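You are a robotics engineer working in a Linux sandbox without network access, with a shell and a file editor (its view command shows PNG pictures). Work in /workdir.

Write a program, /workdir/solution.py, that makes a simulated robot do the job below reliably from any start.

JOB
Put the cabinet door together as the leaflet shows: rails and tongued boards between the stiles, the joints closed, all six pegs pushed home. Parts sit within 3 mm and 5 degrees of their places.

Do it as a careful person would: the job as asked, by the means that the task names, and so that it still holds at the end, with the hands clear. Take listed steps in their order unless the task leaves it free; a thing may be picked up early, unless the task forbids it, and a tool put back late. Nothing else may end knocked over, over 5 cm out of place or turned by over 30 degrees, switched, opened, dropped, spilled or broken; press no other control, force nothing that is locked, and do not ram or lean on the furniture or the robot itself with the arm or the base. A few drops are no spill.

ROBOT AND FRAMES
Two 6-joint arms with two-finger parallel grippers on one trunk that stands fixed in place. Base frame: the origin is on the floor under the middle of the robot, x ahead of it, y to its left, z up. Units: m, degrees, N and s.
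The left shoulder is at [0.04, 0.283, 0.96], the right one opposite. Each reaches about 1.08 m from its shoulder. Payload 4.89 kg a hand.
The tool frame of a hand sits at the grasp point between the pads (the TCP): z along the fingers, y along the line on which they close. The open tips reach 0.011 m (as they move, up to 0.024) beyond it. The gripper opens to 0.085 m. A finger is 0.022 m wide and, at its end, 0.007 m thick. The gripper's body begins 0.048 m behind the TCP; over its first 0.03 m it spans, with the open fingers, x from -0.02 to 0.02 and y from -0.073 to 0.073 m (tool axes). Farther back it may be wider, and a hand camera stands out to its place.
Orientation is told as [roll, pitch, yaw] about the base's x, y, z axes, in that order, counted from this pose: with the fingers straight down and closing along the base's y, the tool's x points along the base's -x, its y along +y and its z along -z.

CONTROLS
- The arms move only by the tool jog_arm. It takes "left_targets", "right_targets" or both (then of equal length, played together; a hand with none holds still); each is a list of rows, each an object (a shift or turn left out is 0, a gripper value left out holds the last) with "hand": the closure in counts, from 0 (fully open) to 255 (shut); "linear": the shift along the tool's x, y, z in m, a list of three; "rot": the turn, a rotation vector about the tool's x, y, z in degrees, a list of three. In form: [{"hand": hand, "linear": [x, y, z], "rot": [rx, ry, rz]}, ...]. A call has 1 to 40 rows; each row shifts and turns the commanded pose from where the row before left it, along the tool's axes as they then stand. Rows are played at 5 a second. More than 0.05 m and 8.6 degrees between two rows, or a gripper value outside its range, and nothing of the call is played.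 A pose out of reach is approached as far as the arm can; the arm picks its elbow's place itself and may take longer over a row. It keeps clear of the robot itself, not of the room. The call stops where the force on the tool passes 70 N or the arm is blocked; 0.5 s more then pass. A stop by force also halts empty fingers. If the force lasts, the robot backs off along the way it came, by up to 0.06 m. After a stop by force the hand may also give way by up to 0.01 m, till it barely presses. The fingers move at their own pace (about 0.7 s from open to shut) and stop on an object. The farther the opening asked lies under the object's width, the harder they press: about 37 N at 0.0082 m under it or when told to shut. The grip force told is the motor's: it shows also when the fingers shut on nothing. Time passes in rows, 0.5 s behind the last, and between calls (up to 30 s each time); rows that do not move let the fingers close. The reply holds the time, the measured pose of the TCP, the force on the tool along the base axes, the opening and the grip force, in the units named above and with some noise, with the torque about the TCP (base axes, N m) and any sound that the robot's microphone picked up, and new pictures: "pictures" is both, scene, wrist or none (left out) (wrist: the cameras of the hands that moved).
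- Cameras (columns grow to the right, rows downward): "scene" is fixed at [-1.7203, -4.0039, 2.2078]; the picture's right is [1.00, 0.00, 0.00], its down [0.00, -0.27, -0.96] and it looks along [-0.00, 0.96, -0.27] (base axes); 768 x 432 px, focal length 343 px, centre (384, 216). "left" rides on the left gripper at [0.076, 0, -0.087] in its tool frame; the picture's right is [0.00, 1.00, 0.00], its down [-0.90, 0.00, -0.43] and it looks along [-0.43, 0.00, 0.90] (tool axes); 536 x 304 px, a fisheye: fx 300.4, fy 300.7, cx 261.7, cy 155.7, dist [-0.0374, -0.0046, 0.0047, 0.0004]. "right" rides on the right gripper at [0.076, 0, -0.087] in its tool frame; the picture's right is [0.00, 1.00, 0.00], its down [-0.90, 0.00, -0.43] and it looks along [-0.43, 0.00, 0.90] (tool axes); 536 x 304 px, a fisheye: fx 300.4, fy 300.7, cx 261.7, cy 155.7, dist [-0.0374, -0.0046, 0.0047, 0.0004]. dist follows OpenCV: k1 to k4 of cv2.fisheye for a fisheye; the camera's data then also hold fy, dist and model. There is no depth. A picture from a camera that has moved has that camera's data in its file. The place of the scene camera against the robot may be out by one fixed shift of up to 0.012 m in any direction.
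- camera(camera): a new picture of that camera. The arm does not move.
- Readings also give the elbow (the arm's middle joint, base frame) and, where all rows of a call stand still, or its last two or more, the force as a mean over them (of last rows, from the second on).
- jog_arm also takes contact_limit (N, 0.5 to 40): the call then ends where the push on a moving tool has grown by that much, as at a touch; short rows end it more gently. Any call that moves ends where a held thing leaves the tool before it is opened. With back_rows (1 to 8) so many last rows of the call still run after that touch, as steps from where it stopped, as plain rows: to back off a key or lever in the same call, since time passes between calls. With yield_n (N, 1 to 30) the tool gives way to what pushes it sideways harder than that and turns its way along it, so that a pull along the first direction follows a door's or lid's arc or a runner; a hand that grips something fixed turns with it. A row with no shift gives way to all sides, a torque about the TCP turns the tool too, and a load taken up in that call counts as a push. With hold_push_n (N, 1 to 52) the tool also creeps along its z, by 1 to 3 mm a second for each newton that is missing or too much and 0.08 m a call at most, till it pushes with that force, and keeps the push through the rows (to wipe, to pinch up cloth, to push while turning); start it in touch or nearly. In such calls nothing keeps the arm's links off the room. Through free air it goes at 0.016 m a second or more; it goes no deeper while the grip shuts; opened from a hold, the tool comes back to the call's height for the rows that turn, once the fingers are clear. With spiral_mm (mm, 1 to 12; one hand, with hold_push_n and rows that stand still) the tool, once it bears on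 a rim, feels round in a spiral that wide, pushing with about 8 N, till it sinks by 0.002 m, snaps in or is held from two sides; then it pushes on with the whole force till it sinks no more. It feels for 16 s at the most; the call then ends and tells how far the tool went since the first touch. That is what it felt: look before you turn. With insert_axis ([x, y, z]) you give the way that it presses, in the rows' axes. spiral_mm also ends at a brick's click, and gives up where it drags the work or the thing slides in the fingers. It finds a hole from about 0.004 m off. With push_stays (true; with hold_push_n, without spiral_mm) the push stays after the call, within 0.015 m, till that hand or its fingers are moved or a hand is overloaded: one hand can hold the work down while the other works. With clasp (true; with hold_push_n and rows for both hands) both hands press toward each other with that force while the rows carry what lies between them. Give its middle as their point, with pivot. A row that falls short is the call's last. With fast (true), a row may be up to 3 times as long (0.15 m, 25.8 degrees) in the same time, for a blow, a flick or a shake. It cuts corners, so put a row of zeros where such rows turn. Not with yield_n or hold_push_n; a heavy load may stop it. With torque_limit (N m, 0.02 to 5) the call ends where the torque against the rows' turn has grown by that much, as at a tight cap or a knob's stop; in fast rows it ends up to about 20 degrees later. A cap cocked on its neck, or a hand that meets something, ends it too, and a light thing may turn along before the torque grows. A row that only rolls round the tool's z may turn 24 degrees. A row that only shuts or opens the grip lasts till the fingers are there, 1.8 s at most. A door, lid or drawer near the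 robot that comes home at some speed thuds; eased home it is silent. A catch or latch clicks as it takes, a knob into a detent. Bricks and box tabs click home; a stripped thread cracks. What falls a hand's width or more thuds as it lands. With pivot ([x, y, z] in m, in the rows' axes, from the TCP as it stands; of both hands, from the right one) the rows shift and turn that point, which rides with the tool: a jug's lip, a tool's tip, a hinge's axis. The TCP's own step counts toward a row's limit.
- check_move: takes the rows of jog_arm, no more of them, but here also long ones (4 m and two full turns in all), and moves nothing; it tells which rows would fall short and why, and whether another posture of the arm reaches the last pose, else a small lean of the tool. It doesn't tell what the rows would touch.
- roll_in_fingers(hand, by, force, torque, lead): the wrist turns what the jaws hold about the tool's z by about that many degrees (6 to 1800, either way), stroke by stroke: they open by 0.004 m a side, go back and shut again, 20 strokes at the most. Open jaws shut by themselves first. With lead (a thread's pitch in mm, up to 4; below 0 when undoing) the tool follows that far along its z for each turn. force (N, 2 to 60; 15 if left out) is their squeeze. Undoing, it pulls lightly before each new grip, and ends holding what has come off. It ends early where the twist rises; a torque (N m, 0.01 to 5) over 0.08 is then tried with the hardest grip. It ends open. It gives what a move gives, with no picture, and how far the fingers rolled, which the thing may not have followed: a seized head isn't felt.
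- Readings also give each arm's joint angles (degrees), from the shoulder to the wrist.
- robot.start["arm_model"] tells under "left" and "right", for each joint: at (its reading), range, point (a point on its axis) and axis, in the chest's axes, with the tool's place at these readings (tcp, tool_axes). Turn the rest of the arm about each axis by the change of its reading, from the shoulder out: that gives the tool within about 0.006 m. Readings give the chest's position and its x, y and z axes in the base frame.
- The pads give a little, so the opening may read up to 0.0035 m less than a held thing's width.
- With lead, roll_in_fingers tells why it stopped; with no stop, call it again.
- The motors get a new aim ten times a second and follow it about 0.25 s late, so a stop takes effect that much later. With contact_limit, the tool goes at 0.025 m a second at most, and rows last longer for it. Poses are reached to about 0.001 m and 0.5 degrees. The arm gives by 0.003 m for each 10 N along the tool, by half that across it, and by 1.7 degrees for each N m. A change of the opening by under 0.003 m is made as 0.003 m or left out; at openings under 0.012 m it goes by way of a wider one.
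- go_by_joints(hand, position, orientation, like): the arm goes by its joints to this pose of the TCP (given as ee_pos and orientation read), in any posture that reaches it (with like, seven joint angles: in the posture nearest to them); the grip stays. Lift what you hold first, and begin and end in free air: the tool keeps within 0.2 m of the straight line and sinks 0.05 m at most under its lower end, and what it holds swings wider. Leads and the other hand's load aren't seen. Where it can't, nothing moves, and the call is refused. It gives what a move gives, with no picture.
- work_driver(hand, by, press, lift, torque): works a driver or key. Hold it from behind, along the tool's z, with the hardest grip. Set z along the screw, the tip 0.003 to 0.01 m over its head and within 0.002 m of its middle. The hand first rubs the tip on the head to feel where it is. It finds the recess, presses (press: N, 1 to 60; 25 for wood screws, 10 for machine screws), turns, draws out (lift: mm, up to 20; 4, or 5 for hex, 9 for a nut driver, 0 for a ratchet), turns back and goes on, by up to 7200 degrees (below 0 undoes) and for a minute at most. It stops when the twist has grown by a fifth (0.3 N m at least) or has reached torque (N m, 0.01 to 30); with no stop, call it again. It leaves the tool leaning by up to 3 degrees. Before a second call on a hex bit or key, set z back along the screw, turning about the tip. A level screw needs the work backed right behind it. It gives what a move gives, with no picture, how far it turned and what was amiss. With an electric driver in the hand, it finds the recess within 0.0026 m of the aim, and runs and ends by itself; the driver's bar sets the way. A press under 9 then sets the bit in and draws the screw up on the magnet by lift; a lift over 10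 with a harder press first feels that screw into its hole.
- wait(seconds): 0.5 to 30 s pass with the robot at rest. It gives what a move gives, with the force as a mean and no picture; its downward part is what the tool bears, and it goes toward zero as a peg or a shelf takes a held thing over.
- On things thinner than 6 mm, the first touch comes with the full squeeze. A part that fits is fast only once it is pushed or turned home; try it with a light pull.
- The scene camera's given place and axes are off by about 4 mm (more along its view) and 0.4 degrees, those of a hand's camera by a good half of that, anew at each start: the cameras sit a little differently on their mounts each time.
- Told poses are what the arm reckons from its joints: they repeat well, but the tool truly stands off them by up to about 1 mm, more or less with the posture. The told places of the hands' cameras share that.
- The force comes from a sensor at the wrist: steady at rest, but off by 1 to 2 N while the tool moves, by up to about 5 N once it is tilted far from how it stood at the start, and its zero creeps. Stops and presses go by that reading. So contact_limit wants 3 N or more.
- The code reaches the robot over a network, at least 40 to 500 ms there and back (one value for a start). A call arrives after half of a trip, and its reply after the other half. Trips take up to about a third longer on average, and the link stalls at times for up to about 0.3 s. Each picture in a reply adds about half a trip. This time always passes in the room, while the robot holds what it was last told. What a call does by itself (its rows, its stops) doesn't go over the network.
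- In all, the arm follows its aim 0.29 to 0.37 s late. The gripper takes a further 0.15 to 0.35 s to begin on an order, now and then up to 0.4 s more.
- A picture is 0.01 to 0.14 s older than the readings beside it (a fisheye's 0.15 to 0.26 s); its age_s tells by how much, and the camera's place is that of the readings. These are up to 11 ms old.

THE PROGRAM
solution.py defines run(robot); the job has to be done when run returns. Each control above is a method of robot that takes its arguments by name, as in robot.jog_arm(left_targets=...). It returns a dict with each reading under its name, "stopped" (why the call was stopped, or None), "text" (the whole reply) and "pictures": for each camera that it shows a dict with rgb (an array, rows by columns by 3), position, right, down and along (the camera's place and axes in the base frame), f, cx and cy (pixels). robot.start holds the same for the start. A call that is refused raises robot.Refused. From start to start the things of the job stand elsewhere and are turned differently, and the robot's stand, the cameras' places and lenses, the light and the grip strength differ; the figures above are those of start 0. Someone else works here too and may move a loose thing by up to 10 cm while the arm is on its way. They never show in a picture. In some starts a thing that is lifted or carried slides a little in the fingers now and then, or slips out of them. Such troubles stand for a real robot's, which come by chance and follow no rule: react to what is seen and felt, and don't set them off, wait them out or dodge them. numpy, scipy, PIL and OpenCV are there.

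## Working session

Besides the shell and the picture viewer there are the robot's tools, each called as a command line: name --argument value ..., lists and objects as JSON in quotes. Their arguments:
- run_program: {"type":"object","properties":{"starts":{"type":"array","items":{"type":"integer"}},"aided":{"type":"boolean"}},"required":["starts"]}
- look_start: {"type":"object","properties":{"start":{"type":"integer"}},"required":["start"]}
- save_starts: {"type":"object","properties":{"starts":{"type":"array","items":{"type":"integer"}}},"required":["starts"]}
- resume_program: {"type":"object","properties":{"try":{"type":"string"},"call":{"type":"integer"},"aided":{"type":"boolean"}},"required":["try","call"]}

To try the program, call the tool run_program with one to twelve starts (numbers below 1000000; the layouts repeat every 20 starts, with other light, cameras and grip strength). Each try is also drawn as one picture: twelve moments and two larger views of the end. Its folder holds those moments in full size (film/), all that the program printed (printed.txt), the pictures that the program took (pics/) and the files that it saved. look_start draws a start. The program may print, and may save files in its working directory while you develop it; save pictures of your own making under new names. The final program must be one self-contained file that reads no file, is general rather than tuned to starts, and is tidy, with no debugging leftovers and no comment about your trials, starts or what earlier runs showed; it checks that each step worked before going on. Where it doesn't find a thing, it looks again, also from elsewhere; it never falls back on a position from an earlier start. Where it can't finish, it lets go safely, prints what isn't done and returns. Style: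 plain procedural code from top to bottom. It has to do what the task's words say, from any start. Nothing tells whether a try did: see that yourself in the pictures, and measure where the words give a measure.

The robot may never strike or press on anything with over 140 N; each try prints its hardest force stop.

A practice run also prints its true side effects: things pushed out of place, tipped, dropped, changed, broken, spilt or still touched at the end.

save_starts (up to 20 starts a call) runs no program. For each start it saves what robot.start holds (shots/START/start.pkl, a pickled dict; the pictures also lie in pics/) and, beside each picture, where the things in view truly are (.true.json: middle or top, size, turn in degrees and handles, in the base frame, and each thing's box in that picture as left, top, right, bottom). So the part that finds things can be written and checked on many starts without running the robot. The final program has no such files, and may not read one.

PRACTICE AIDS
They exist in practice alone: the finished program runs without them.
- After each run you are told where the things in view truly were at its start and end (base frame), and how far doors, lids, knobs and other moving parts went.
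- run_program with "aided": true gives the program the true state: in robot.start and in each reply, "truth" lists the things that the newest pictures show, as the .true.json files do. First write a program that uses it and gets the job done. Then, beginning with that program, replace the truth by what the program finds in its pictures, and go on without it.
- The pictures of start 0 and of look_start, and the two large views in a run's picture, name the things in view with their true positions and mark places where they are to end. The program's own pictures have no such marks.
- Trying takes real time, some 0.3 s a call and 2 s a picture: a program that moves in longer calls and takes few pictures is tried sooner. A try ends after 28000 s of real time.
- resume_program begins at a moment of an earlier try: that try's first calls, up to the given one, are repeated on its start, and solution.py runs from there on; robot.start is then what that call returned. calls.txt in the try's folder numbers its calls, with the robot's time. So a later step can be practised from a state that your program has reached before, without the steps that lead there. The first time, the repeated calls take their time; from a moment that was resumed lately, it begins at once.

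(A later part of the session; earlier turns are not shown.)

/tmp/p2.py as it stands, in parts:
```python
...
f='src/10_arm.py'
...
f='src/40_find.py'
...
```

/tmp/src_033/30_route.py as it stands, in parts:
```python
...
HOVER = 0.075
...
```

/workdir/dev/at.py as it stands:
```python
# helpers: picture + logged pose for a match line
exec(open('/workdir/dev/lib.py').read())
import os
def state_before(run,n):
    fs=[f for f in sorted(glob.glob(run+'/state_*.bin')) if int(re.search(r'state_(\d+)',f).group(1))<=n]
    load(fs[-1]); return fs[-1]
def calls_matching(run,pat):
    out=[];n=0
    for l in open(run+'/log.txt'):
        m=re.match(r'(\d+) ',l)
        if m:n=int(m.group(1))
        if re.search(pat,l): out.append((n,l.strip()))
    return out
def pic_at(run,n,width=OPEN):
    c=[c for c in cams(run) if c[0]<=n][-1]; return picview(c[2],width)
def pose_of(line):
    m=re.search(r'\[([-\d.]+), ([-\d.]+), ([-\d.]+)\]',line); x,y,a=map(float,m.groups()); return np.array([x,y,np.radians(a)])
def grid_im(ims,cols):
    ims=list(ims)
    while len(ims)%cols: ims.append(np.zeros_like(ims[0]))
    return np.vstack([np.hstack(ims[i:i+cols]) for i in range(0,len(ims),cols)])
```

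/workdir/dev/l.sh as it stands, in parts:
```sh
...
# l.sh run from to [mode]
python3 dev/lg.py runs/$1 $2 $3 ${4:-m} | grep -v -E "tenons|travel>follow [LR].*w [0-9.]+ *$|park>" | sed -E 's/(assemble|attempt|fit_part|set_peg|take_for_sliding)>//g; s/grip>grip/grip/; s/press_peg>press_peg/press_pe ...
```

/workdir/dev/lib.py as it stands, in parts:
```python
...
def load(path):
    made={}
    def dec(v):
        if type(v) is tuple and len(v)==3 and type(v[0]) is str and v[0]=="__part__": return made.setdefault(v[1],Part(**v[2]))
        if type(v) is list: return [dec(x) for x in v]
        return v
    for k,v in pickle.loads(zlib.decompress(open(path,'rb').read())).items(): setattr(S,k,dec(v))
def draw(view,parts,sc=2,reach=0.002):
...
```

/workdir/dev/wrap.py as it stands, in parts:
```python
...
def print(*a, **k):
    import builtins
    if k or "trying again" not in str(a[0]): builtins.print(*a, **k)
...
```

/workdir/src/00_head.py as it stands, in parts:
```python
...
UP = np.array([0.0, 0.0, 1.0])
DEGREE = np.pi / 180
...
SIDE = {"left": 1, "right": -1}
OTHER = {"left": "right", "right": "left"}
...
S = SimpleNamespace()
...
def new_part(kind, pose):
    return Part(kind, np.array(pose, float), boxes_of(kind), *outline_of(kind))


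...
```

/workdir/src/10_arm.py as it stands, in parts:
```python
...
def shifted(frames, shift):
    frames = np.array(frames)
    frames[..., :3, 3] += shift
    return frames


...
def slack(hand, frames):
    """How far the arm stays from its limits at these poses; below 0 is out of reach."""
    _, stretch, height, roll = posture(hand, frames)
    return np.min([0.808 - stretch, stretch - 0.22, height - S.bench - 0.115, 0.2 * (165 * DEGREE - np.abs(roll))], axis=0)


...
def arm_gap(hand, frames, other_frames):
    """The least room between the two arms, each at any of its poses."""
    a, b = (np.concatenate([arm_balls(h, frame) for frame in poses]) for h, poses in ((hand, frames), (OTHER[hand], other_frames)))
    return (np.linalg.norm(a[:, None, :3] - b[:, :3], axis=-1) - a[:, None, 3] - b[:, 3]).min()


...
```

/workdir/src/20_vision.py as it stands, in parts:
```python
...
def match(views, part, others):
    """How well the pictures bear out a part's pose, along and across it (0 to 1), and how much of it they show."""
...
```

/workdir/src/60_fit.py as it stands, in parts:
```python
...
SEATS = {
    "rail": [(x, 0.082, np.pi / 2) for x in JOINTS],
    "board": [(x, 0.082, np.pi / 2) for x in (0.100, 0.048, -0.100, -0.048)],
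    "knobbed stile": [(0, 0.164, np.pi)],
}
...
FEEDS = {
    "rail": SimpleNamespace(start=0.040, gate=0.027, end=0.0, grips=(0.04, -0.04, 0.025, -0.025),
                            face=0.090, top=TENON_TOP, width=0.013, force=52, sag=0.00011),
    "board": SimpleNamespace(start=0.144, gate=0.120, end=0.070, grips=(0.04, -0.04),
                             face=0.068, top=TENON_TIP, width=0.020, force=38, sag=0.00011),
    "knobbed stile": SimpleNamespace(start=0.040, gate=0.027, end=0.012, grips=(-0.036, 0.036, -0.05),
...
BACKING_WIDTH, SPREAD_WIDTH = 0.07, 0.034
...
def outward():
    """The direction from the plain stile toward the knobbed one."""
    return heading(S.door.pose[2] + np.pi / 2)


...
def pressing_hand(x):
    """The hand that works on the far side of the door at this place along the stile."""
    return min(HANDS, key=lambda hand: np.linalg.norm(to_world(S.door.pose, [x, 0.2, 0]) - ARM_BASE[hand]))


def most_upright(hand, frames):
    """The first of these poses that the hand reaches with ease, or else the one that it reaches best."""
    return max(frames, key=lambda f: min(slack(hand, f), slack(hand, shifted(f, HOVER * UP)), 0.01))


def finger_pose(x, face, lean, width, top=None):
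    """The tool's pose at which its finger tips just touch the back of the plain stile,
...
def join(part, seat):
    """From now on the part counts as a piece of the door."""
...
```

```bash
cd /workdir; for s in 114 117 113 121 123 125 126 128; do echo "== $s presses $(grep -c 'seat_error' runs/035_start$s/log.txt) pegs $(grep 'peg depth' runs/035_start$s/log.txt | awk '{printf "%s ",$3}')"; grep -E "TROUBLE|LAID|weak|Error" runs/035_start$s/log.txt | cut -c1-170; done; grep -n -E "70 N|passe|blocked" runs/035_start126/log.txt | cut -c1-400
```

```text
== 114 presses 26 pegs 18.9 19.2 18.9 19.0 19.9 19.9 
== 117 presses 27 pegs 19.1 19.1 19.6 19.0 19.7 19.7 
  !! TROUBLE grip>grip>hover_over>look_here the plain stile is not where it was
     relocate weak plain stile 0.69 
  !! TROUBLE feed>take_for_sliding>grip>grip the board is not in the fingers as it should be
== 113 presses 24 pegs 19.8 20.1 20.0 20.0 19.7 20.0 
== 121 presses 24 pegs 19.6 19.7 19.6 19.8 19.7 19.3 
== 123 presses 24 pegs 19.4 19.7 19.7 19.8 19.7 19.5 
== 125 presses 25 pegs 19.7 19.0 19.2 19.3 19.7 19.8 
     relocate weak plain stile 0.71 
== 126 presses 24 pegs 20.0 19.7 19.8 19.8 19.9 19.8 
== 128 presses 28 pegs 18.9 19.0 19.0 19.1 19.1 19.7 
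  !! TROUBLE lay_stile>bring>drag>look_here the plain stile is not where it was
     relocate weak plain stile 0.02 
  !! TROUBLE attempt>fit_part>inspect>relocate_door the door is not where it was
     relocate weak plain stile 0.75 
  !! TROUBLE feed>take_for_sliding>grip>grip the board is not in the fingers as it should be
  !! TROUBLE feed>take_for_sliding>grip>grip the board is not in the fingers as it should be
  !! TROUBLE feed>take_for_sliding>grip>grip the board is not in the fingers as it should be
  !! TROUBLE feed>take_for_sliding>grip>grip the board is not in the fingers as it should be
767:516 t=1028 attempt>set_peg>press_peg>press_peg L 3  [0.8126, 0.1053, 0.8029] [-0.2, -0.9, -22.9] F [-2.0, 0.6, 3.4] w 0.0 g26  ['stops so far: 1, the hardest at 70 N', 'stopped in row 3 (left hand): the force on the tool passed its limit at 70 N (the readings are from after the stop); the commanded pose is now the measured one']
768:517 t=1030 attempt>set_peg>press_peg>press_peg L 3  [0.8115, 0.1051, 0.8026] [0.1, -0.4, -22.9] F [1.8, 0.7, 11.9] w 0.0 g27  ['stops so far: 1, the hardest at 70 N']
769:518 t=1031 attempt>set_peg>press_peg>press_peg L 3  [0.8126, 0.1048, 0.8025] [0.1, -0.4, -22.9] F [-2.9, 2.1, 23.4] w 0.0 g27  ['stops so far: 1, the hardest at 70 N']
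770:519 t=1032 attempt>set_peg>press_peg>press_peg L 3  [0.8127, 0.105, 0.8024] [0.1, -0.7, -22.9] F [-2.2, 0.8, 33.9] w 0.0 g27  ['stops so far: 1, the hardest at 70 N']
771:520 t=1034 attempt>set_peg>press_peg>press_peg L 3  [0.8127, 0.105, 0.8023] [0.1, -0.8, -22.9] F [-5.5, 1.6, 44.8] w 0.0 g27  ['stops so far: 1, the hardest at 70 N']
772:521 t=1035 attempt>set_peg>press_peg>press_peg L 2  [0.8126, 0.1049, 0.8023] [0.2, -1.0, -22.9] F [-4.4, 2.3, 50.3] w 0.0 g27  ['stops so far: 1, the hardest at 70 N']
773:522 t=1038 attempt>set_peg>press_peg>press_peg L 9  [0.8123, 0.1051, 0.8411] [-0.1, 0.1, -22.9] F [-0.8, 0.5, 0.2] w 0.0 g27  ['stops so far: 1, the hardest at 70 N']
776:523 t=1040 draw_peg>hover_over>travel>follow L 10  [0.6729, 0.3348, 0.8717] [-0.2, 0.3, -7.9] F [-0.9, 0.2, 0.6] w 0.0851   ['stops so far: 1, the hardest at 70 N']
779:525 t=1042 set_peg>draw_peg>close_in>set_fingers L 1  [0.6729, 0.3347, 0.8717] [-0.2, 0.3, -7.9] F [-0.9, 0.3, 0.2] w 0.0213   ['stops so far: 1, the hardest at 70 N']
780:526 t=1046 attempt>set_peg>draw_peg>close_in L 15 {'contact_limit': 7} [0.674, 0.3343, 0.7962] [-0.1, -0.1, -7.9] F [-0.5, 0.4, 1.0] w 0.0213   ['stops so far: 1, the hardest at 70 N']
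781:527 t=1047 attempt>set_peg>draw_peg>land L 1  [0.6738, 0.3343, 0.7972] [0.4, -0.1, -7.8] F [-0.7, 0.5, 0.7] w 0.0213   ['stops so far: 1, the hardest at 70 N']
782:528 t=1048 attempt>set_peg>draw_peg>set_fingers L 1  [0.6729, 0.3343, 0.7971] [0.4, -0.1, -7.9] F [-0.9, 0.5, 0.7] w 0.0097 g37  ['stops so far: 1, the hardest at 70 N']
783:529 t=1050 attempt>set_peg>draw_peg>follow L 6  [0.6729, 0.3343, 0.8165] [0.4, -0.1, -7.9] F [-0.9, 0.2, 0.2] w 0.0097 g38  ['stops so far: 1, the hardest at 70 N']
784:530 t=1054 set_peg>start_peg>travel>follow L 16  [0.8086, -0.0433, 0.8411] [0.4, -0.2, -31.6] F [-1.0, 0.5, 0.4] w 0.0097 g37  ['stops so far: 1, the hardest at 70 N']
788:532 t=1058 attempt>set_peg>start_peg>touch_down L 21 {'contact_limit': 4} [0.8093, -0.03, 0.8092] [0.4, -0.2, -31.6] F [-0.6, 0.6, 0.8] w 0.0097 g37  ['stops so far: 1, the hardest at 70 N', "stopped in row 17 (left hand): the force on the tool changed by as much as was asked; the commanded pose now lies on the row's line, as far along as the tool got"]
789:533 t=1059 attempt>attempt>set_peg>start_peg L 1  [0.8096, -0.0299, 0.8132] [0.4, -0.2, -31.7] F [-0.6, 0.2, 0.4] w 0.0097 g37  ['stops so far: 1, the hardest at 70 N']
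790:534 t=1061 set_peg>start_peg>probe>probe L 3  [0.8091, -0.0429, 0.8122] [0.4, -0.2, -31.6] F [-1.0, 0.9, 0.3] w 0.0097 g37  ['stops so far: 1, the hardest at 70 N']
791:535 t=1062 set_peg>start_peg>probe>probe L 5  [0.8092, -0.0432, 0.8055] [0.6, 0.1, -32.1] F [0.6, 0.7, 2.2] w 0.0097 g37  ['stops so far: 1, the hardest at 70 N']
793:536 t=1064 attempt>attempt>set_peg>start_peg L 6 {'contact_limit': 15} [0.8087, -0.043, 0.7942] [0.6, 0.1, -32.1] F [-1.1, 1.4, 7.0] w 0.0097 g37  ['stops so far: 1, the hardest at 70 N']
794:537 t=1065 attempt>attempt>set_peg>start_peg L 1  [0.8087, -0.043, 0.7942] [0.6, 0.2, -32.1] F [-0.6, 0.7, 3.9] w 0.0097 g37  ['stops so far: 1, the hardest at 70 N']
795:538 t=1067 set_peg>start_peg>let_go>set_fingers L 1  [0.8085, -0.043, 0.7937] [0.6, 0.2, -32.1] F [-0.6, 0.5, 0.2] w 0.0213   ['stops so far: 1, the hardest at 70 N']
796:539 t=1068 attempt>set_peg>start_peg>let_go L 4  [0.8085, -0.0428, 0.8686] [0.6, 0.2, -32.1] F [-0.6, 0.6, 0.0] w 0.0213   ['stops so far: 1, the hardest at 70 N']
797:540 t=1070 press_peg>press_peg>travel>follow L 5  [0.8088, -0.0433, 0.8272] [-0.1, 0.3, -32.1] F [-0.4, 0.4, 0.5] w 0.0 g27  ['stops so far: 1, the hardest at 70 N']
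798:541 t=1073 attempt>set_peg>press_peg>press_peg L 15 {'contact_limit': 4} [0.8088, -0.0434, 0.8072] [0.2, -0.1, -31.5] F [-0.7, 0.3, 0.9] w 0.0 g27  ['stops so far: 1, the hardest at 70 N', "stopped in row 13 (left hand): the force on the tool changed by as much as was asked; the commanded pose now lies on the row's line, as far along as the tool got"]
799:542 t=1075 attempt>set_peg>press_peg>press_peg L 3  [0.8097, -0.0431, 0.8045] [0.0, 0.1, -32.1] F [-0.7, 0.4, 6.7] w 0.0 g26  ['stops so far: 1, the hardest at 70 N']
800:543 t=1076 attempt>set_peg>press_peg>press_peg L 3  [0.81, -0.0432, 0.8025] [0.1, 0.0, -32.1] F [-1.2, 1.4, 12.8] w 0.0 g27  ['stops so far: 1, the hardest at 70 N']
801:544 t=1077 attempt>set_peg>press_peg>press_peg L 3  [0.8101, -0.0432, 0.8024] [0.1, -0.1, -32.1] F [-3.7, 3.0, 23.1] w 0.0 g27  ['stops so far: 1, the hardest at 70 N']
802:545 t=1079 attempt>set_peg>press_peg>press_peg L 3  [0.81, -0.0431, 0.8023] [0.2, -0.6, -32.1] F [-1.1, 1.5, 32.1] w 0.0 g27  ['stops so far: 1, the hardest at 70 N']
803:546 t=1080 attempt>set_peg>press_peg>press_peg L 3  [0.8102, -0.0429, 0.8022] [0.2, -0.7, -32.1] F [-2.8, 2.6, 42.3] w 0.0 g27  ['stops so far: 1, the hardest at 70 N']
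804:547 t=1081 attempt>set_peg>press_peg>press_peg L 2  [0.8093, -0.0432, 0.8022] [0.3, -1.0, -32.1] F [-1.5, 3.8, 48.3] w 0.0 g27  ['stops so far: 1, the hardest at 70 N']
805:548 t=1084 attempt>set_peg>press_peg>press_peg L 9  [0.8092, -0.0431, 0.8423] [-0.1, 0.3, -32.1] F [-0.9, 0.4, 0.1] w 0.0 g27  ['stops so far: 1, the hardest at 70 N']
808:549 t=1088 draw_peg>hover_over>travel>follow L 15  [0.6608, 0.3724, 0.8715] [0.0, -19.8, -4.7] F [-0.8, 0.9, 0.8] w 0.0851   ['stops so far: 1, the hardest at 70 N']
811:551 t=1090 set_peg>draw_peg>close_in>set_fingers L 1  [0.6608, 0.3723, 0.8715] [0.0, -19.8, -4.8] F [-1.0, 0.7, 0.7] w 0.0213   ['stops so far: 1, the hardest at 70 N']
812:552 t=1094 attempt>set_peg>draw_peg>close_in L 16 {'contact_limit': 7} [0.6594, 0.3723, 0.7957] [0.0, -19.8, -4.8] F [-0.9, 0.7, 0.3] w 0.0213   ['stops so far: 1, the hardest at 70 N']
813:553 t=1094 attempt>set_peg>draw_peg>land L 1  [0.6594, 0.3723, 0.7958] [0.1, -20.3, -4.3] F [-1.1, 0.4, 0.7] w 0.0213   ['stops so far: 1, the hardest at 70 N']
814:554 t=1096 attempt>set_peg>draw_peg>set_fingers L 1  [0.6594, 0.3722, 0.7959] [0.1, -20.3, -4.3] F [-0.8, 0.4, 1.1] w 0.0097 g37  ['stops so far: 1, the hardest at 70 N']
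815:555 t=1098 attempt>set_peg>draw_peg>follow L 6  [0.6594, 0.3723, 0.8162] [0.1, -20.3, -4.3] F [-1.3, 0.7, 0.3] w 0.0097 g37  ['stops so far: 1, the hardest at 70 N']
816:556 t=1103 set_peg>start_peg>travel>follow L 20  [0.8012, -0.187, 0.8386] [-0.2, -20.4, -38.9] F [-0.6, 0.6, 0.3] w 0.0097 g37  ['stops so far: 1, the hardest at 70 N']
820:558 t=1107 attempt>set_peg>start_peg>touch_down L 21 {'contact_limit': 4} [0.8035, -0.1738, 0.8092] [0.2, -20.1, -39.0] F [-0.6, 0.6, 0.9] w 0.0097 g36  ['stops so far: 1, the hardest at 70 N', "stopped in row 16 (left hand): the force on the tool changed by as much as was asked; the commanded pose now lies on the row's line, as far along as the tool got"]
821:559 t=1108 attempt>attempt>set_peg>start_peg L 1  [0.8035, -0.1738, 0.8132] [0.2, -20.1, -39.0] F [-0.6, 1.0, 0.5] w 0.0097 g36  ['stops so far: 1, the hardest at 70 N']
822:560 t=1109 set_peg>start_peg>probe>probe L 3  [0.8035, -0.1865, 0.8121] [-0.2, -20.4, -38.9] F [-0.8, 1.1, 0.6] w 0.0097 g36  ['stops so far: 1, the hardest at 70 N']
823:561 t=1110 start_peg>probe>probe>land L 1  [0.802, -0.1867, 0.8119] [0.2, -20.1, -39.0] F [-0.5, 0.8, 0.4] w 0.0097 g37  ['stops so far: 1, the hardest at 70 N']
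824:562 t=1112 set_peg>start_peg>probe>probe L 5  [0.8024, -0.1868, 0.8067] [0.2, -20.2, -39.0] F [-1.7, 0.9, 4.0] w 0.0097 g37  ['stops so far: 1, the hardest at 70 N']
826:563 t=1114 attempt>attempt>set_peg>start_peg L 6 {'contact_limit': 15} [0.8026, -0.1868, 0.8007] [0.3, -20.7, -39.0] F [-2.9, 2.7, 13.5] w 0.0097 g37  ['stops so far: 1, the hardest at 70 N']
827:564 t=1115 attempt>attempt>set_peg>start_peg L 1  [0.8023, -0.1868, 0.8007] [0.3, -20.5, -39.0] F [1.8, -0.4, 0.5] w 0.0097 g37  ['stops so far: 1, the hardest at 70 N']
828:565 t=1116 set_peg>start_peg>let_go>set_fingers L 1  [0.8022, -0.1868, 0.8006] [0.3, -20.5, -39.0] F [-0.7, 0.6, 0.5] w 0.0217   ['stops so far: 1, the hardest at 70 N']
829:566 t=1118 attempt>set_peg>start_peg>let_go L 4  [0.8016, -0.1866, 0.8759] [0.3, -20.5, -39.0] F [-1.0, 0.7, 0.2] w 0.0217   ['stops so far: 1, the hardest at 70 N']
830:567 t=1122 press_peg>travel>park>follow L 19  [0.4785, 0.3694, 1.0013] [0.3, -0.2, -0.1] F [-0.6, 0.0, 0.4] w 0.0851   ['stops so far: 1, the hardest at 70 N']
831:568 t=1126 press_peg>press_peg>travel>follow R 14  [0.8069, -0.1909, 0.8265] [0.0, 0.0, 17.1] F [-0.7, -1.4, 0.3] w 0.0 g30  ['stops so far: 1, the hardest at 70 N']
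832:569 t=1128 attempt>set_peg>press_peg>press_peg R 15 {'contact_limit': 4} [0.8071, -0.1904, 0.8135] [0.0, 0.0, 17.1] F [-1.0, -0.8, 0.7] w 0.0 g27  ['stops so far: 1, the hardest at 70 N', "stopped in row 10 (right hand): the force on the tool changed by as much as was asked; the commanded pose now lies on the row's line, as far along as the tool got"]
833:570 t=1130 attempt>set_peg>press_peg>press_peg R 3  [0.8084, -0.1911, 0.8131] [0.0, -0.2, 17.1] F [-2.3, -0.2, 10.7] w 0.0 g27  ['stops so far: 1, the hardest at 70 N']
834:571 t=1131 attempt>set_peg>press_peg>press_peg R 3  [0.8087, -0.1909, 0.8098] [-0.1, -0.3, 17.1] F [-2.0, -1.1, 15.1] w 0.0 g27  ['stops so far: 1, the hardest at 70 N']
835:572 t=1132 attempt>set_peg>press_peg>press_peg R 3  [0.8079, -0.1914, 0.8038] [-0.1, -0.3, 17.1] F [-2.9, -1.6, 16.4] w 0.0 g27  ['stops so far: 1, the hardest at 70 N']
836:573 t=1134 attempt>set_peg>press_peg>press_peg R 3  [0.8076, -0.1909, 0.8025] [0.0, -0.6, 17.1] F [-2.9, 0.4, 24.8] w 0.0 g27  ['stops so far: 1, the hardest at 70 N']
837:574 t=1135 attempt>set_peg>press_peg>press_peg R 3  [0.8075, -0.1907, 0.8024] [-0.1, -0.7, 17.1] F [-6.1, -0.4, 35.8] w 0.0 g27  ['stops so far: 1, the hardest at 70 N']
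838:575 t=1136 attempt>set_peg>press_peg>press_peg R 3  [0.8075, -0.1906, 0.8023] [-0.2, -1.0, 17.1] F [-6.4, -1.1, 46.9] w 0.0 g27  ['stops so far: 1, the hardest at 70 N']
839:576 t=1137 attempt>set_peg>press_peg>press_peg R 1  [0.8074, -0.1905, 0.8023] [-0.2, -1.0, 17.1] F [-7.3, -1.2, 50.7] w 0.0 g26  ['stops so far: 1, the hardest at 70 N']
840:577 t=1140 attempt>set_peg>press_peg>press_peg R 9  [0.808, -0.1915, 0.8422] [0.0, 0.0, 17.1] F [-1.2, -1.1, -0.7] w 0.0 g30  ['stops so far: 1, the hardest at 70 N']
842:578 t=1143 park>follow R 13  [0.4807, -0.3704, 1.0008] [-0.2, 0.1, 0.1] F [-0.8, -0.8, -0.5] w 0.0851   ['stops so far: 1, the hardest at 70 N']
```

```bash
cd /workdir && sed -n 752,767p runs/035_start126/log.txt | cut -c1-200 | sed -E 's/attempt>//g; s/set_peg>//'; echo; grep -E "TROUBLE|saved|grip board|match (grip|update) (board|plain)|relocate|seat_error" runs/035_start128/log.txt | grep -n -B3 -A1 TROUBLE | cut -c1-150 | head -70
```

```text
502 t=1007 start_peg L 1  [0.8113, 0.092, 0.8136] [0.0, 0.3, -22.9] F [-0.6, 0.5, 0.4] w 0.0097 g36  
503 t=1008 start_peg>probe>probe L 3  [0.8107, 0.1043, 0.8123] [-0.2, 0.7, -23.4] F [-1.0, 0.3, 0.3] w 0.0097 g37  
504 t=1009 start_peg>probe>probe>land L 1  [0.8116, 0.1055, 0.8121] [0.0, 0.2, -22.9] F [-0.7, 0.4, 0.3] w 0.0097 g37  
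505 t=1011 start_peg>probe>probe L 5  [0.8118, 0.1053, 0.8078] [0.0, 0.2, -22.9] F [-2.2, 0.8, 6.4] w 0.0097 g37  
     probe 1.6
506 t=1013 start_peg L 6 {'contact_limit': 15} [0.8124, 0.1051, 0.7972] [0.1, 0.0, -22.9] F [0.0, 0.5, 6.6] w 0.0097 g37  
507 t=1014 start_peg L 1  [0.8121, 0.1051, 0.7972] [0.1, 0.0, -22.9] F [1.7, 0.2, 0.6] w 0.0097 g38  
508 t=1015 start_peg>let_go>set_fingers L 1  [0.812, 0.1052, 0.7971] [-0.1, 0.5, -22.9] F [-1.0, 0.3, 0.7] w 0.0213   
509 t=1017 start_peg>let_go L 4  [0.8115, 0.1052, 0.8717] [-0.1, 0.5, -22.9] F [-1.1, 0.1, 0.2] w 0.0213   
510 t=1019 press_peg>press_peg>travel>follow L 5  [0.8125, 0.105, 0.827] [0.1, 0.0, -22.9] F [-0.9, 0.3, 0.8] w 0.0 g27  
511 t=1022 press_peg>press_peg L 15 {'contact_limit': 4} [0.8126, 0.1048, 0.81] [0.1, 0.0, -22.4] F [-0.9, 0.4, 1.4] w 0.0 g27  ["stopped in row 12 (left hand): the force on the tool c
512 t=1023 press_peg>press_peg L 3  [0.8126, 0.1051, 0.8097] [-0.4, -0.3, -22.9] F [-3.9, 0.1, 11.5] w 0.0 g27  
513 t=1024 press_peg>press_peg L 3  [0.8126, 0.1049, 0.8091] [-0.3, -0.3, -22.9] F [-6.6, 2.0, 22.5] w 0.0 g27  
514 t=1026 press_peg>press_peg L 3  [0.8123, 0.1048, 0.8042] [-0.3, -0.5, -22.9] F [-5.7, 0.3, 22.9] w 0.0 g26  
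515 t=1027 press_peg>press_peg L 3  [0.812, 0.1049, 0.8037] [-0.3, -0.6, -22.9] F [-8.4, 1.2, 33.1] w 0.0 g27  
516 t=1028 press_peg>press_peg L 3  [0.8126, 0.1053, 0.8029] [-0.2, -0.9, -22.9] F [-2.0, 0.6, 3.4] w 0.0 g26  ['stops so far: 1, the hardest at 70 N', 'stopped in row 3 (left hand): t

1-== saved lay_stile_ 36
2-     match update plain stile [1.0129, -0.023, 102.0588] 1.00 0.99 
3-     match update plain stile [0.9332, -0.0426, 102.542] 0.06 0.96 
4:  !! TROUBLE lay_stile>bring>drag>look_here the plain stile is not where it was
5-     match update board [0.9811, -0.2724, 10.314] 1.00 1.00 
--
93-     match grip board [0.9332, -0.0645, 0.3348] 1.00 0.50 
94-     grip board right in tool mm [ 2.3  0.  -1. ] deg [-0.47  0.   -0.15]
95-     relocate weak plain stile 0.02 
96:  !! TROUBLE attempt>fit_part>inspect>relocate_door the door is not where it was
97-     match update board [0.9428, -0.3545, 4.5075] 1.00 0.53 
--
133-     seat_error fit_part board -0.048 side 1.2 out 144.9 turn -0.12
134-     match update board [0.9443, -0.0059, 165.9459] 1.00 0.59 
135-     match grip board [0.9442, -0.0062, 165.6933] 0.00 0.52 
136:  !! TROUBLE feed>take_for_sliding>grip>grip the board is not in the fingers as it should be
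137-     match update plain stile [0.7115, 0.0038, -103.906] 0.99 0.54 
--
140-     seat_error fit_part board -0.048 side 1.3 out 145.0 turn -0.43
141-     match update board [0.9438, -0.006, 165.631] 1.00 0.59 
142-     match grip board [0.9437, -0.0063, 165.5311] 0.00 0.52 
143:  !! TROUBLE feed>take_for_sliding>grip>grip the board is not in the fingers as it should be
144-     match update plain stile [0.7116, 0.0039, -103.8958] 0.99 0.54 
--
147-     seat_error fit_part board -0.048 side 1.5 out 144.7 turn -0.62
148-     match update board [0.9439, -0.0066, 165.5098] 1.00 0.59 
149-     match grip board [0.9439, -0.0067, 164.8665] 0.00 0.53 
150:  !! TROUBLE feed>take_for_sliding>grip>grip the board is not in the fingers as it should be
151-     match update plain stile [0.7113, 0.0038, -103.8408] 0.99 0.54 
--
154-     seat_error fit_part board -0.048 side 1.9 out 144.8 turn -0.87
155-     match update board [0.944, -0.0068, 165.1355] 1.00 0.59 
156-     match grip board [0.9439, -0.0071, 164.3761] 0.00 0.53 
157:  !! TROUBLE feed>take_for_sliding>grip>grip the board is not in the fingers as it should be
158-     match update plain stile [0.7116, 0.0037, -103.8441] 0.99 0.54 
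```

```bash
cd /workdir && cat > /tmp/a.py <<'E'
exec(open('/workdir/dev/at.py').read())
ims=[]
for run in ('runs/035_start128','runs/035_start117'):
    c=calls_matching(run,r'match grip board .* 0\.0\d 0\.\d')
    n,l=c[0]; print(n,l)
    state_before(run,n); v=pic_at(run,n,0.05); p=new_part('board',pose_of(l))
    ims.append(draw(v,[p]))
cv2.imwrite('/tmp/a.png',grid_im(ims,1))
E
python3 /tmp/a.py; grep -n -B22 -A6 "door is not where" runs/035_start128/log.txt | sed -E 's/attempt>//g; s/fit_part>//; s/ t=[0-9]+//' | cut -c1-190
```

```text
386 match grip board [0.9442, -0.0062, 165.6933] 0.00 0.52
389 match grip board [0.9306, 0.0369, -179.4049] 0.00 0.52
445-273 feed>thread_board>slide R 6  [0.9283, -0.064, 0.7671] [0.4, -24.1, 1.0] F [0.4, 0.1, 0.4] w 0.0512 g36  
446-274 feed>thread_board>slide R 10 {'contact_limit': 15} [0.8879, -0.0643, 0.7671] [0.4, -24.4, 1.0] F [1.0, -0.3, 3.0] w 0.0512 g36  
447-275 feed>let_go>set_fingers R 1  [0.8879, -0.0654, 0.7658] [0.4, -23.8, 1.0] F [0.0, 0.0, 0.3] w 0.0585   
448-276 feed>let_go R 4  [0.8881, -0.0654, 0.8407] [0.4, -24.0, 1.0] F [-0.3, 0.0, -0.1] w 0.0585   
449-277 press>take_positions>travel>follow R 5  [0.9412, -0.0645, 0.8435] [0.1, -16.0, 1.1] F [-0.6, 0.0, 0.5] w 0.0205   
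450-278 press>take_positions L 1  [0.6639, -0.0389, 0.7617] [-0.3, -40.9, 0.8] F [0.4, 0.1, 1.8] w 0.07   
451-279 press>close_in>set_fingers R 1  [0.9412, -0.0645, 0.8437] [0.1, -16.0, 1.1] F [-0.6, -0.1, 0.2] w 0.0205   
452-280 press>close_in R 15 {'contact_limit': 7} [0.9408, -0.0644, 0.7689] [0.1, -16.0, 1.1] F [-0.1, -0.1, 0.5] w 0.0205   
453-281 press R 13 {'contact_limit': 10} [0.8773, -0.0653, 0.767] [0.3, -0.4, 1.1] F [0.5, 0.3, 0.3] w 0.0205   
454-282 press R 5  [0.8601, -0.0669, 0.7674] [0.3, -0.9, 0.8] F [17.2, -1.4, 0.2] w 0.0205  ('oF', [-11.8, 0.6, 3.3], 0.7617) 
455-283 press R 4  [0.8495, -0.0701, 0.767] [0.1, -1.6, 0.1] F [2.0, -1.1, 0.3] w 0.02  ('oF', [-0.4, -0.2, 5.0], 0.7611) ['stopped in row 4 (left hand): the held thing left the tool; the co
456-284 press>resume L 3  [0.6616, -0.0388, 0.7625] [0.4, -41.1, 1.0] F [-12.5, 2.4, 8.0] w 0.0745 g7 ('oF', [14.5, -3.3, 0.3], 0.7681) 
457-285 press>resume R 3  [0.8491, -0.0676, 0.7667] [0.0, -1.3, 0.4] F [25.4, -5.4, 0.6] w 0.0205  ('oF', [-21.7, 7.0, 9.0], 0.7625) 
458-286 press R 2  [0.8409, -0.0703, 0.765] [-0.1, -1.0, 0.9] F [27.5, -10.3, 0.7] w 0.0215  ('oF', [-27.4, 12.7, 9.0], 0.7621) 
459-287 press R 2  [0.8374, -0.0733, 0.7658] [-0.4, -1.3, 1.0] F [35.9, -15.7, -0.6] w 0.0215  ('oF', [-31.3, 15.0, 8.0], 0.7613) 
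460-288 press R 10  [0.857, -0.0642, 0.8412] [0.1, 0.0, 1.0] F [0.2, 0.2, 0.1] w 0.0205  ('oF', [1.6, 1.0, 3.7], 0.7625) ['stopped in row 10 (left hand): the held thing left the tool; the co
461-289 press>resume R 1  [0.8578, -0.0651, 0.8412] [0.1, 0.0, 1.0] F [-0.1, -0.4, -0.3] w 0.0205   
462-290 travel>park>way_to>stand_back L 8  [0.6559, -0.0405, 0.8368] [-0.3, -41.0, 0.9] F [3.2, -0.3, 1.5] w 0.0695   
463-291 views_of>travel>park>follow L 14  [0.481, 0.3699, 0.9989] [-0.2, 0.0, 0.0] F [0.7, 0.0, -0.4] w 0.0853   
464-292 inspect>views_of>travel>follow R 6  [0.7875, -0.0668, 0.8924] [0.2, -0.1, -0.1] F [0.3, 0.0, -0.1] w 0.0848   
465-293 inspect>views_of>take_view camera right
466-     relocate weak plain stile 0.02 
467:  !! TROUBLE inspect>relocate_door the door is not where it was
468-294 views_of>travel>follow R 5  [0.7832, -0.0651, 0.9525] [-0.3, 0.2, -0.1] F [0.1, 0.1, 0.4] w 0.0848   
469-295 views_of>take_view camera right
470-     match update peg block [0.7523, 0.3054, 103.834] 1.00 0.52 
471-     match update board [0.9428, -0.3545, 4.5075] 1.00 0.53 
472-     match update board [0.8559, -0.4396, 173.4277] 1.00 0.76 
473-296 find_lost>views_of>travel>follow R 6  [0.6954, -0.0193, 0.9722] [0.2, -0.1, -0.1] F [0.4, -0.1, 0.1] w 0.0848   
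```

View /tmp/a.png

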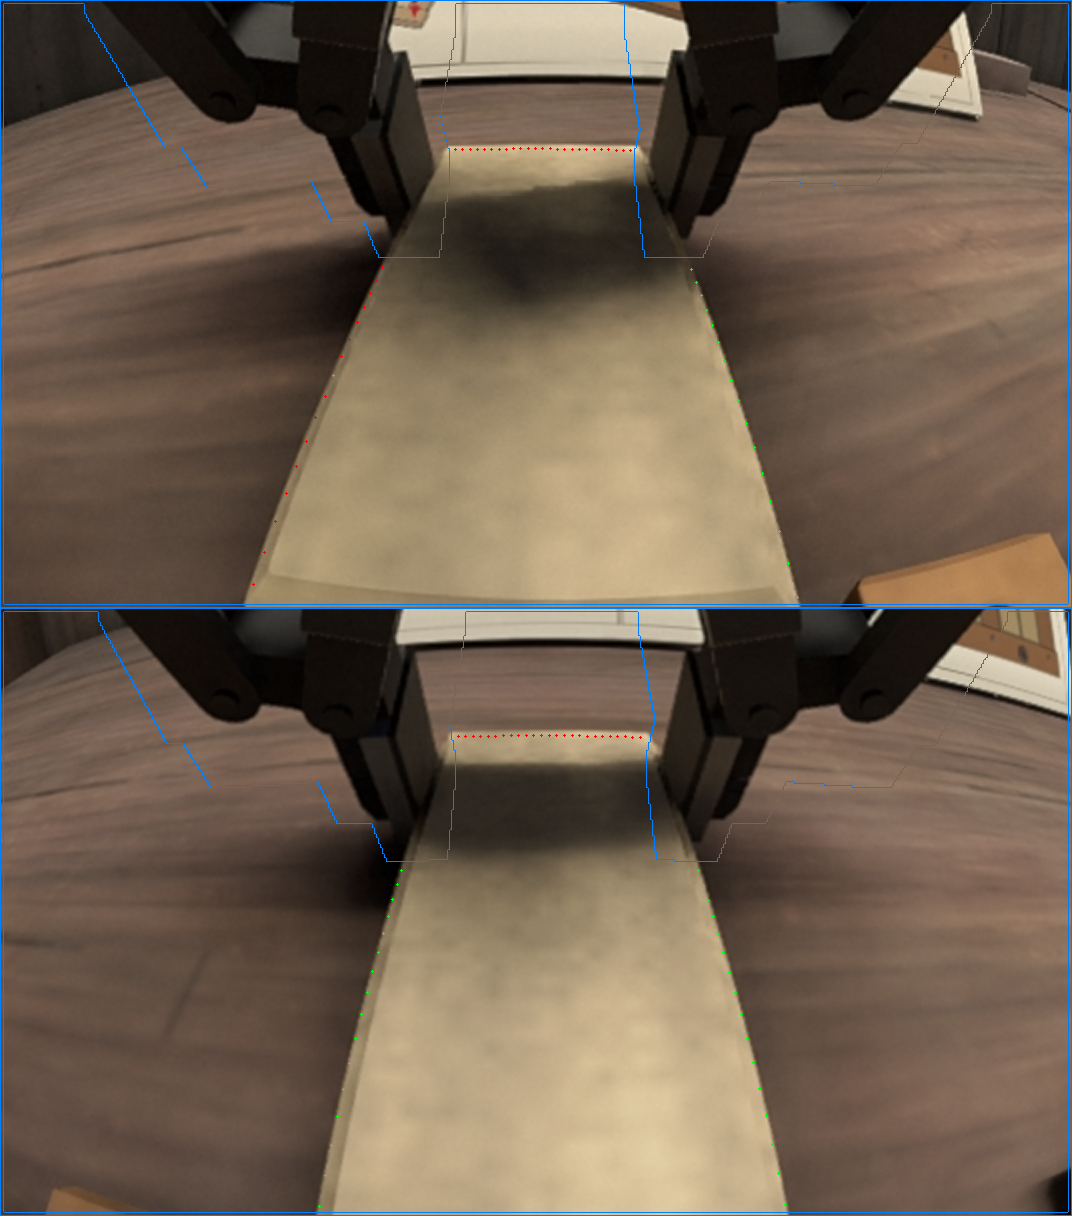

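```bash
cd /workdir && cat > /tmp/look.py <<'E'
import numpy as np, cv2
def run(robot):
    r = robot.start
    for k in ("left_ee_pos","left_orientation","left_contact_force","left_moment","left_gripper_width","right_ee_pos","right_orientation","right_contact_force","right_moment"): print(k, r[k])
    ims=[robot.camera(camera=c)["pictures"][c]["rgb"][::-1,::-1,::-1] for c in ("left","right")]
    cv2.imwrite("both.png", cv2.resize(np.vstack(ims),None,fx=1.6,fy=1.6,interpolation=cv2.INTER_CUBIC))
E
cp /tmp/look.py solution.py; sed -n 283,290p runs/035_start128/calls.txt | cut -c1-200
```

```text
283 664.2 s jog_arm
284 667.6 s jog_arm
285 670.2 s jog_arm
286 672.7 s jog_arm
287 674.7 s jog_arm
288 678.0 s jog_arm
289 679.2 s jog_arm
290 681.8 s jog_arm
```

resume_program --try "035_start128" --call 287

```text
start 128: the program ran to its end; ended at 676 s after 2 calls; force stops 0; side effects: cdoor hinge stile is still touched; cdoor board3 is still touched; picture: runs/036_start128/film.png
truly, at the start (base frame, m): plain door stile middle [1.014, -0.024, 0.751], turned -78.0 degrees; knobbed door stile middle [0.811, -0.003, 0.764], turned -95.0 degrees; door rail middle [0.924, 0.215, 0.751], turned -91.0 degrees; door rail middle [0.916, 0.285, 0.751], turned -96.0 degrees; door rail middle [0.93, 0.391, 0.751], turned -72.0 degrees; tongued board middle [0.763, -0.246, 0.749], turned -92.0 degrees; tongued board middle [0.856, -0.441, 0.749], turned -96.0 degrees; tongued board middle [0.982, -0.273, 0.749], turned -80.0 degrees; tongued board middle [0.944, -0.356, 0.749], turned -87.0 degrees; door peg middle [0.73, 0.398, 0.768], turned -76.0 degrees; door peg middle [0.739, 0.361, 0.768], turned -76.0 degrees; door peg middle [0.748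, 0.324, 0.768], turned -76.0 degrees; door peg middle [0.757, 0.287, 0.768], turned -76.0 degrees; door peg middle [0.767, 0.25, 0.768], turned -76.0 degrees; door peg middle [0.776, 0.213, 0.768], turned -76.0 degrees; peg block middle [0.753, 0.306, 0.75], turned -76.0 degrees
truly, at the end (base frame, m): plain door stile middle [0.697, 0.003, 0.751], turned 70.0 degrees; knobbed door stile middle [0.849, -0.514, 0.764], turned 0.0 degrees; door rail middle [0.825, 0.114, 0.751], turned -110.0 degrees; door rail middle [0.775, -0.023, 0.751], turned -108.0 degrees; door rail middle [0.724, -0.164, 0.751], turned -110.0 degrees; tongued board middle [0.739, -0.119, 0.749], turned -110.0 degrees; tongued board middle [0.856, -0.441, 0.749], turned -96.0 degrees; tongued board middle [0.758, -0.07, 0.753], turned -109.0 degrees; tongued board middle [0.944, -0.356, 0.749], turned -87.0 degrees; door peg middle [0.73, 0.398, 0.768], turned -76.0 degrees; door peg middle [0.739, 0.361, 0.768], turned -76.0 degrees; door peg middle [0.748, 0.324, 0.768], turned -76.0 degrees; door peg middle [0.757, 0.287, 0.768], turned -76.0 degrees; door peg middle [0.767, 0.25, 0.768], turned -76.0 degrees; door peg middle [0.776, 0.213, 0.768], turned -76.0 degrees; peg block middle [0.753, 0.306, 0.75], turned -76.0 degrees
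left_ee_pos [0.6553, -0.0354, 0.7615]
left_orientation [0.8, -40.7, 2.0]
left_contact_force [-31.3, 15.0, 8.0]
left_moment [0.11, 0.53, 1.24]
left_gripper_width 0.0747
right_ee_pos [0.8375, -0.0732, 0.7655]
right_orientation [-0.4, -1.3, 1.0]
right_contact_force [35.9, -15.7, -0.6]
right_moment [-0.09, -0.21, 0.21]
```

View /workdir/runs/036_start128/both.png

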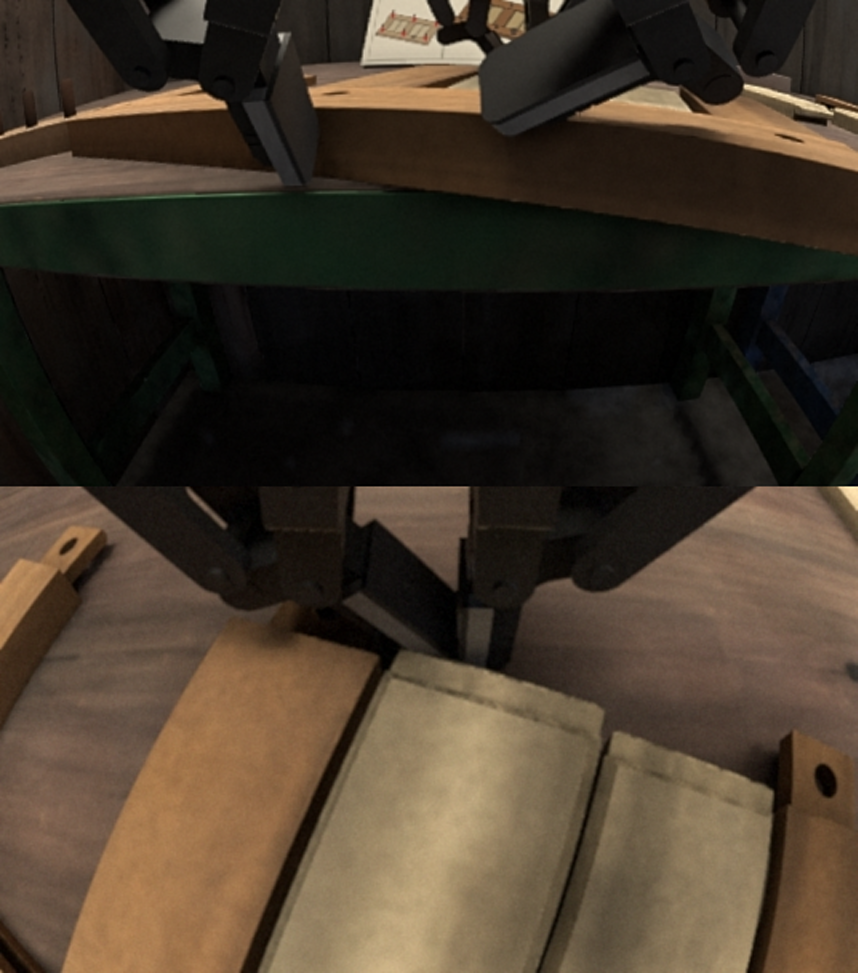

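```bash
cd /workdir; ls runs/036_start128 runs/036_start128/film | head -30
```

```text
runs/036_start128:
both.png
calls.txt
film
film.png
pics
printed.txt
solution.py

runs/036_start128/film:
00_0s.png
01_31s.png
02_71s.png
03_99s.png
04_135s.png
05_171s.png
06_234s.png
07_293s.png
08_363s.png
09_459s.png
10_568s.png
11_676s.png
```

```bash
cd /workdir && cat > /tmp/st.py <<'E'
import re,glob,collections,sys
import numpy as np
T=collections.defaultdict(list)
for run in sorted(glob.glob('runs/03[35]_*')):
    back=None;cur=None
    for l in open(run+'/log.txt'):
        m=re.match(r'(\d+) t=\d+ (\S+) ([LR]) \d+ (\{.*?\})? ?\[(.*?)\] \[(.*?)\] F \[(.*?)\]',l)
        if not m: continue
        st=m[2];p,o,f=(np.array(eval(m[i])) for i in (5,6,7))
        if st.endswith('take_positions'): back=(p,o,m[3]);cur=None
        elif st.endswith('>press') and back and m[3]!=back[2] and p[2]<0.79:
            a=np.radians(back[1][2]);lat=np.array([-np.sin(a),np.cos(a),0])
            if cur is None:
                cur=dict(run=run[5:],n=m[1],off=abs((p-back[0])@lat),y0=p@lat,F=0,dy=0,Fy=0);T[(round(-back[1][1]/7),round(cur['off']/0.014))].append(cur)
            cur['F']=max(cur['F'],np.linalg.norm(f[:2]));cur['dy']=max(cur['dy'],abs(p@lat-cur['y0']));cur['Fy']=max(cur['Fy'],abs(f@lat))
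for k in sorted(T):
    v=T[k];print('lean~%d off~%d'%(k[0]*7,k[1]*14),len(v),'F mean %.0f'%np.mean([c['F'] for c in v]),'dy mean %.1f'%(1000*np.mean([c['dy'] for c in v])),[(c['run'],c['n'],round(c['dy']*1000),round(c['Fy']),round(c['F'])) for c in v if c['dy']>0.0045 or c['Fy']>11])
E
python3 /tmp/st.py
```

```text
lean~14 off~0 11 F mean 43 dy mean 2.3 []
lean~14 off~14 8 F mean 48 dy mean 3.2 []
lean~14 off~28 19 F mean 40 dy mean 2.9 [('033_start117', '195', 5, 6, 53), ('035_start117', '197', 5, 6, 53)]
lean~14 off~42 1 F mean 53 dy mean 3.1 []
lean~21 off~0 10 F mean 39 dy mean 2.0 []
lean~21 off~14 3 F mean 41 dy mean 3.4 []
lean~21 off~28 4 F mean 37 dy mean 2.9 []
lean~28 off~0 88 F mean 49 dy mean 2.6 []
lean~28 off~14 38 F mean 50 dy mean 3.6 [('033_start100', '94', 5, 5, 49), ('033_start102', '93', 5, 4, 55), ('033_start104', '93', 5, 7, 56), ('033_start113', '94', 5, 6, 50), ('033_start115', '102', 5, 3, 51), ('033_start117', '103', 6, 3, 52), ('035_start113', '94', 5, 4, 55), ('035_start114', '96', 5, 5, 56), ('035_start117', '101', 5, 4, 52), ('035_start123', '94', 5, 5, 48)]
lean~28 off~28 2 F mean 46 dy mean 3.1 []
lean~42 off~0 1 F mean 45 dy mean 2.6 []
lean~42 off~14 3 F mean 37 dy mean 2.7 []
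lean~42 off~28 2 F mean 38 dy mean 5.5 [('035_start128', '281', 7, 16, 39)]
lean~42 off~42 2 F mean 30 dy mean 4.2 [('033_start117', '520', 5, 6, 25)]
```

```bash
cd /workdir && cat > /tmp/a.py <<'E'
exec(open('/workdir/dev/at.py').read())
import collections
res=collections.Counter()
rows=[]
for run in sorted(glob.glob('runs/03[35]_*')):
    fs=sorted(glob.glob(run+'/state_*board*.bin'))
    if not fs: continue
    load(fs[0]); S.backing=None
    for kind,seat in [('rail',s) for s in SEATS['rail']]+[('board',s) for s in SEATS['board']]+[('knobbed stile',SEATS['knobbed stile'][0])]:
        way=FEEDS[kind]; x=seat[0]; hand=pressing_hand(x); out=0.003+(way.end if kind=='board' else way.gate)
        face,rest=seat[1]+way.face+0.009,out if out<0.04 else 0.005
        far,near=(most_upright(hand,[finger_pose(x,face+gap,lean*DEGREE,way.width,way.top) for lean in (0,8,16,24,30)]) for gap in (out,rest))
        busy=[far,near,shifted(near,-(rest+0.007)*outward())]; busy=[*busy,*shifted(busy,HOVER*UP)]
        b=OTHER[hand]; t={}
        for shift,lean in itertools.product((0,0.015,0.028),(12,20,27,34,41)):
            frame=shifted(finger_pose(np.clip(x-shift*SIDE[b],-0.132,0.132),-0.022,lean*DEGREE,BACKING_WIDTH),0.002*outward())
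            frames=np.array([frame,shifted(frame,HOVER*UP-0.008*outward())])
            t[shift,lean]=(arm_gap(b,frames,busy),slack(b,frames).min())
        best0=max(min(t[0,l]) for l in (12,20,27,34))
        if best0<0.006: print(run[5:],kind,x,' | '.join(' '.join('%d/%d'%(t[s,l][0]*1000,min(t[s,l][1],0.099)*1000) for l in (12,20,27,34,41)) for s in (0,0.015,0.028)))
E
python3 /tmp/a.py | awk 'NR<=24'; python3 /tmp/a.py | wc -l
```

```text
033_start100 board 0.1 0/99 -16/99 -29/89 -34/66 -27/39 | 8/99 -8/99 -22/88 -26/65 -19/39 | 16/99 -1/99 -14/88 -18/65 -12/38
033_start102 board 0.1 -8/92 -20/99 -29/90 -30/67 -22/40 | -1/99 -14/99 -25/89 -26/66 -18/40 | 5/99 -9/99 -19/89 -21/66 -13/39
033_start102 board 0.048 0/99 -16/99 -28/88 -32/65 -25/38 | 8/99 -7/99 -20/88 -24/64 -18/38 | 17/99 0/99 -12/87 -16/64 -10/37
033_start104 board 0.1 3/99 -14/99 -28/88 -36/64 -32/38 | 13/99 -4/99 -19/87 -26/64 -23/37 | 22/99 4/99 -10/87 -16/63 -13/37
033_start107 board 0.1 -2/99 -14/99 -22/89 -21/66 -16/40 | 5/99 -8/99 -17/89 -16/66 -10/39 | 12/99 -2/99 -11/88 -11/65 -5/39
033_start107 board 0.048 5/99 -9/99 -21/88 -23/64 -14/38 | 14/99 -1/99 -12/87 -14/64 -6/37 | 23/99 6/99 -4/87 -6/63 1/37
033_start113 board 0.1 -4/99 -20/99 -33/89 -39/66 -33/39 | 4/99 -12/99 -26/88 -32/65 -26/39 | 12/99 -4/99 -19/88 -24/65 -19/38
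033_start114 board 0.1 3/99 -12/99 -24/88 -26/65 -18/38 | 12/99 -4/99 -16/88 -18/64 -10/38 | 20/99 3/99 -8/87 -10/64 -3/37
033_start115 rail 0.148 -4/38 -16/59 -25/73 -31/65 -29/39 | -4/38 -16/59 -25/73 -31/65 -29/39 | 1/47 -11/68 -21/83 -28/65 -26/38
033_start115 board 0.1 4/63 -7/84 -17/88 -24/64 -24/38 | 12/74 0/95 -10/87 -19/64 -19/37 | 20/84 6/99 -4/87 -14/63 -14/37
033_start116 board 0.1 -2/99 -17/99 -28/89 -31/66 -22/39 | 6/99 -9/99 -21/88 -24/65 -16/39 | 14/99 -2/99 -14/88 -17/65 -9/38
035_start113 board 0.1 3/99 -12/99 -25/88 -30/64 -23/38 | 12/99 -4/99 -17/87 -21/64 -14/37 | 21/99 4/99 -8/87 -12/63 -6/37
035_start114 board 0.1 5/99 -10/99 -22/88 -24/64 -16/38 | 14/99 -1/99 -13/87 -15/64 -8/37 | 23/99 6/99 -5/87 -7/63 0/37
035_start117 rail 0.148 4/83 -11/99 -24/88 -36/64 -40/37 | 4/83 -11/99 -24/88 -36/64 -40/37 | 12/92 -3/99 -17/87 -30/64 -34/37
035_start123 board 0.1 4/99 -10/99 -23/88 -26/64 -18/38 | 14/99 -2/99 -14/87 -17/64 -10/37 | 22/99 5/99 -6/87 -9/63 -2/37
035_start125 board 0.1 -1/99 -16/99 -29/88 -33/65 -25/39 | 7/99 -8/99 -21/88 -25/65 -18/38 | 15/99 -1/99 -14/88 -17/64 -11/38
035_start128 knobbed stile 0 -28/99 -14/99 -4/83 5/58 11/31 | -21/99 -9/99 0/82 9/58 16/31 | -14/99 -2/99 6/82 15/58 21/30
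17
```

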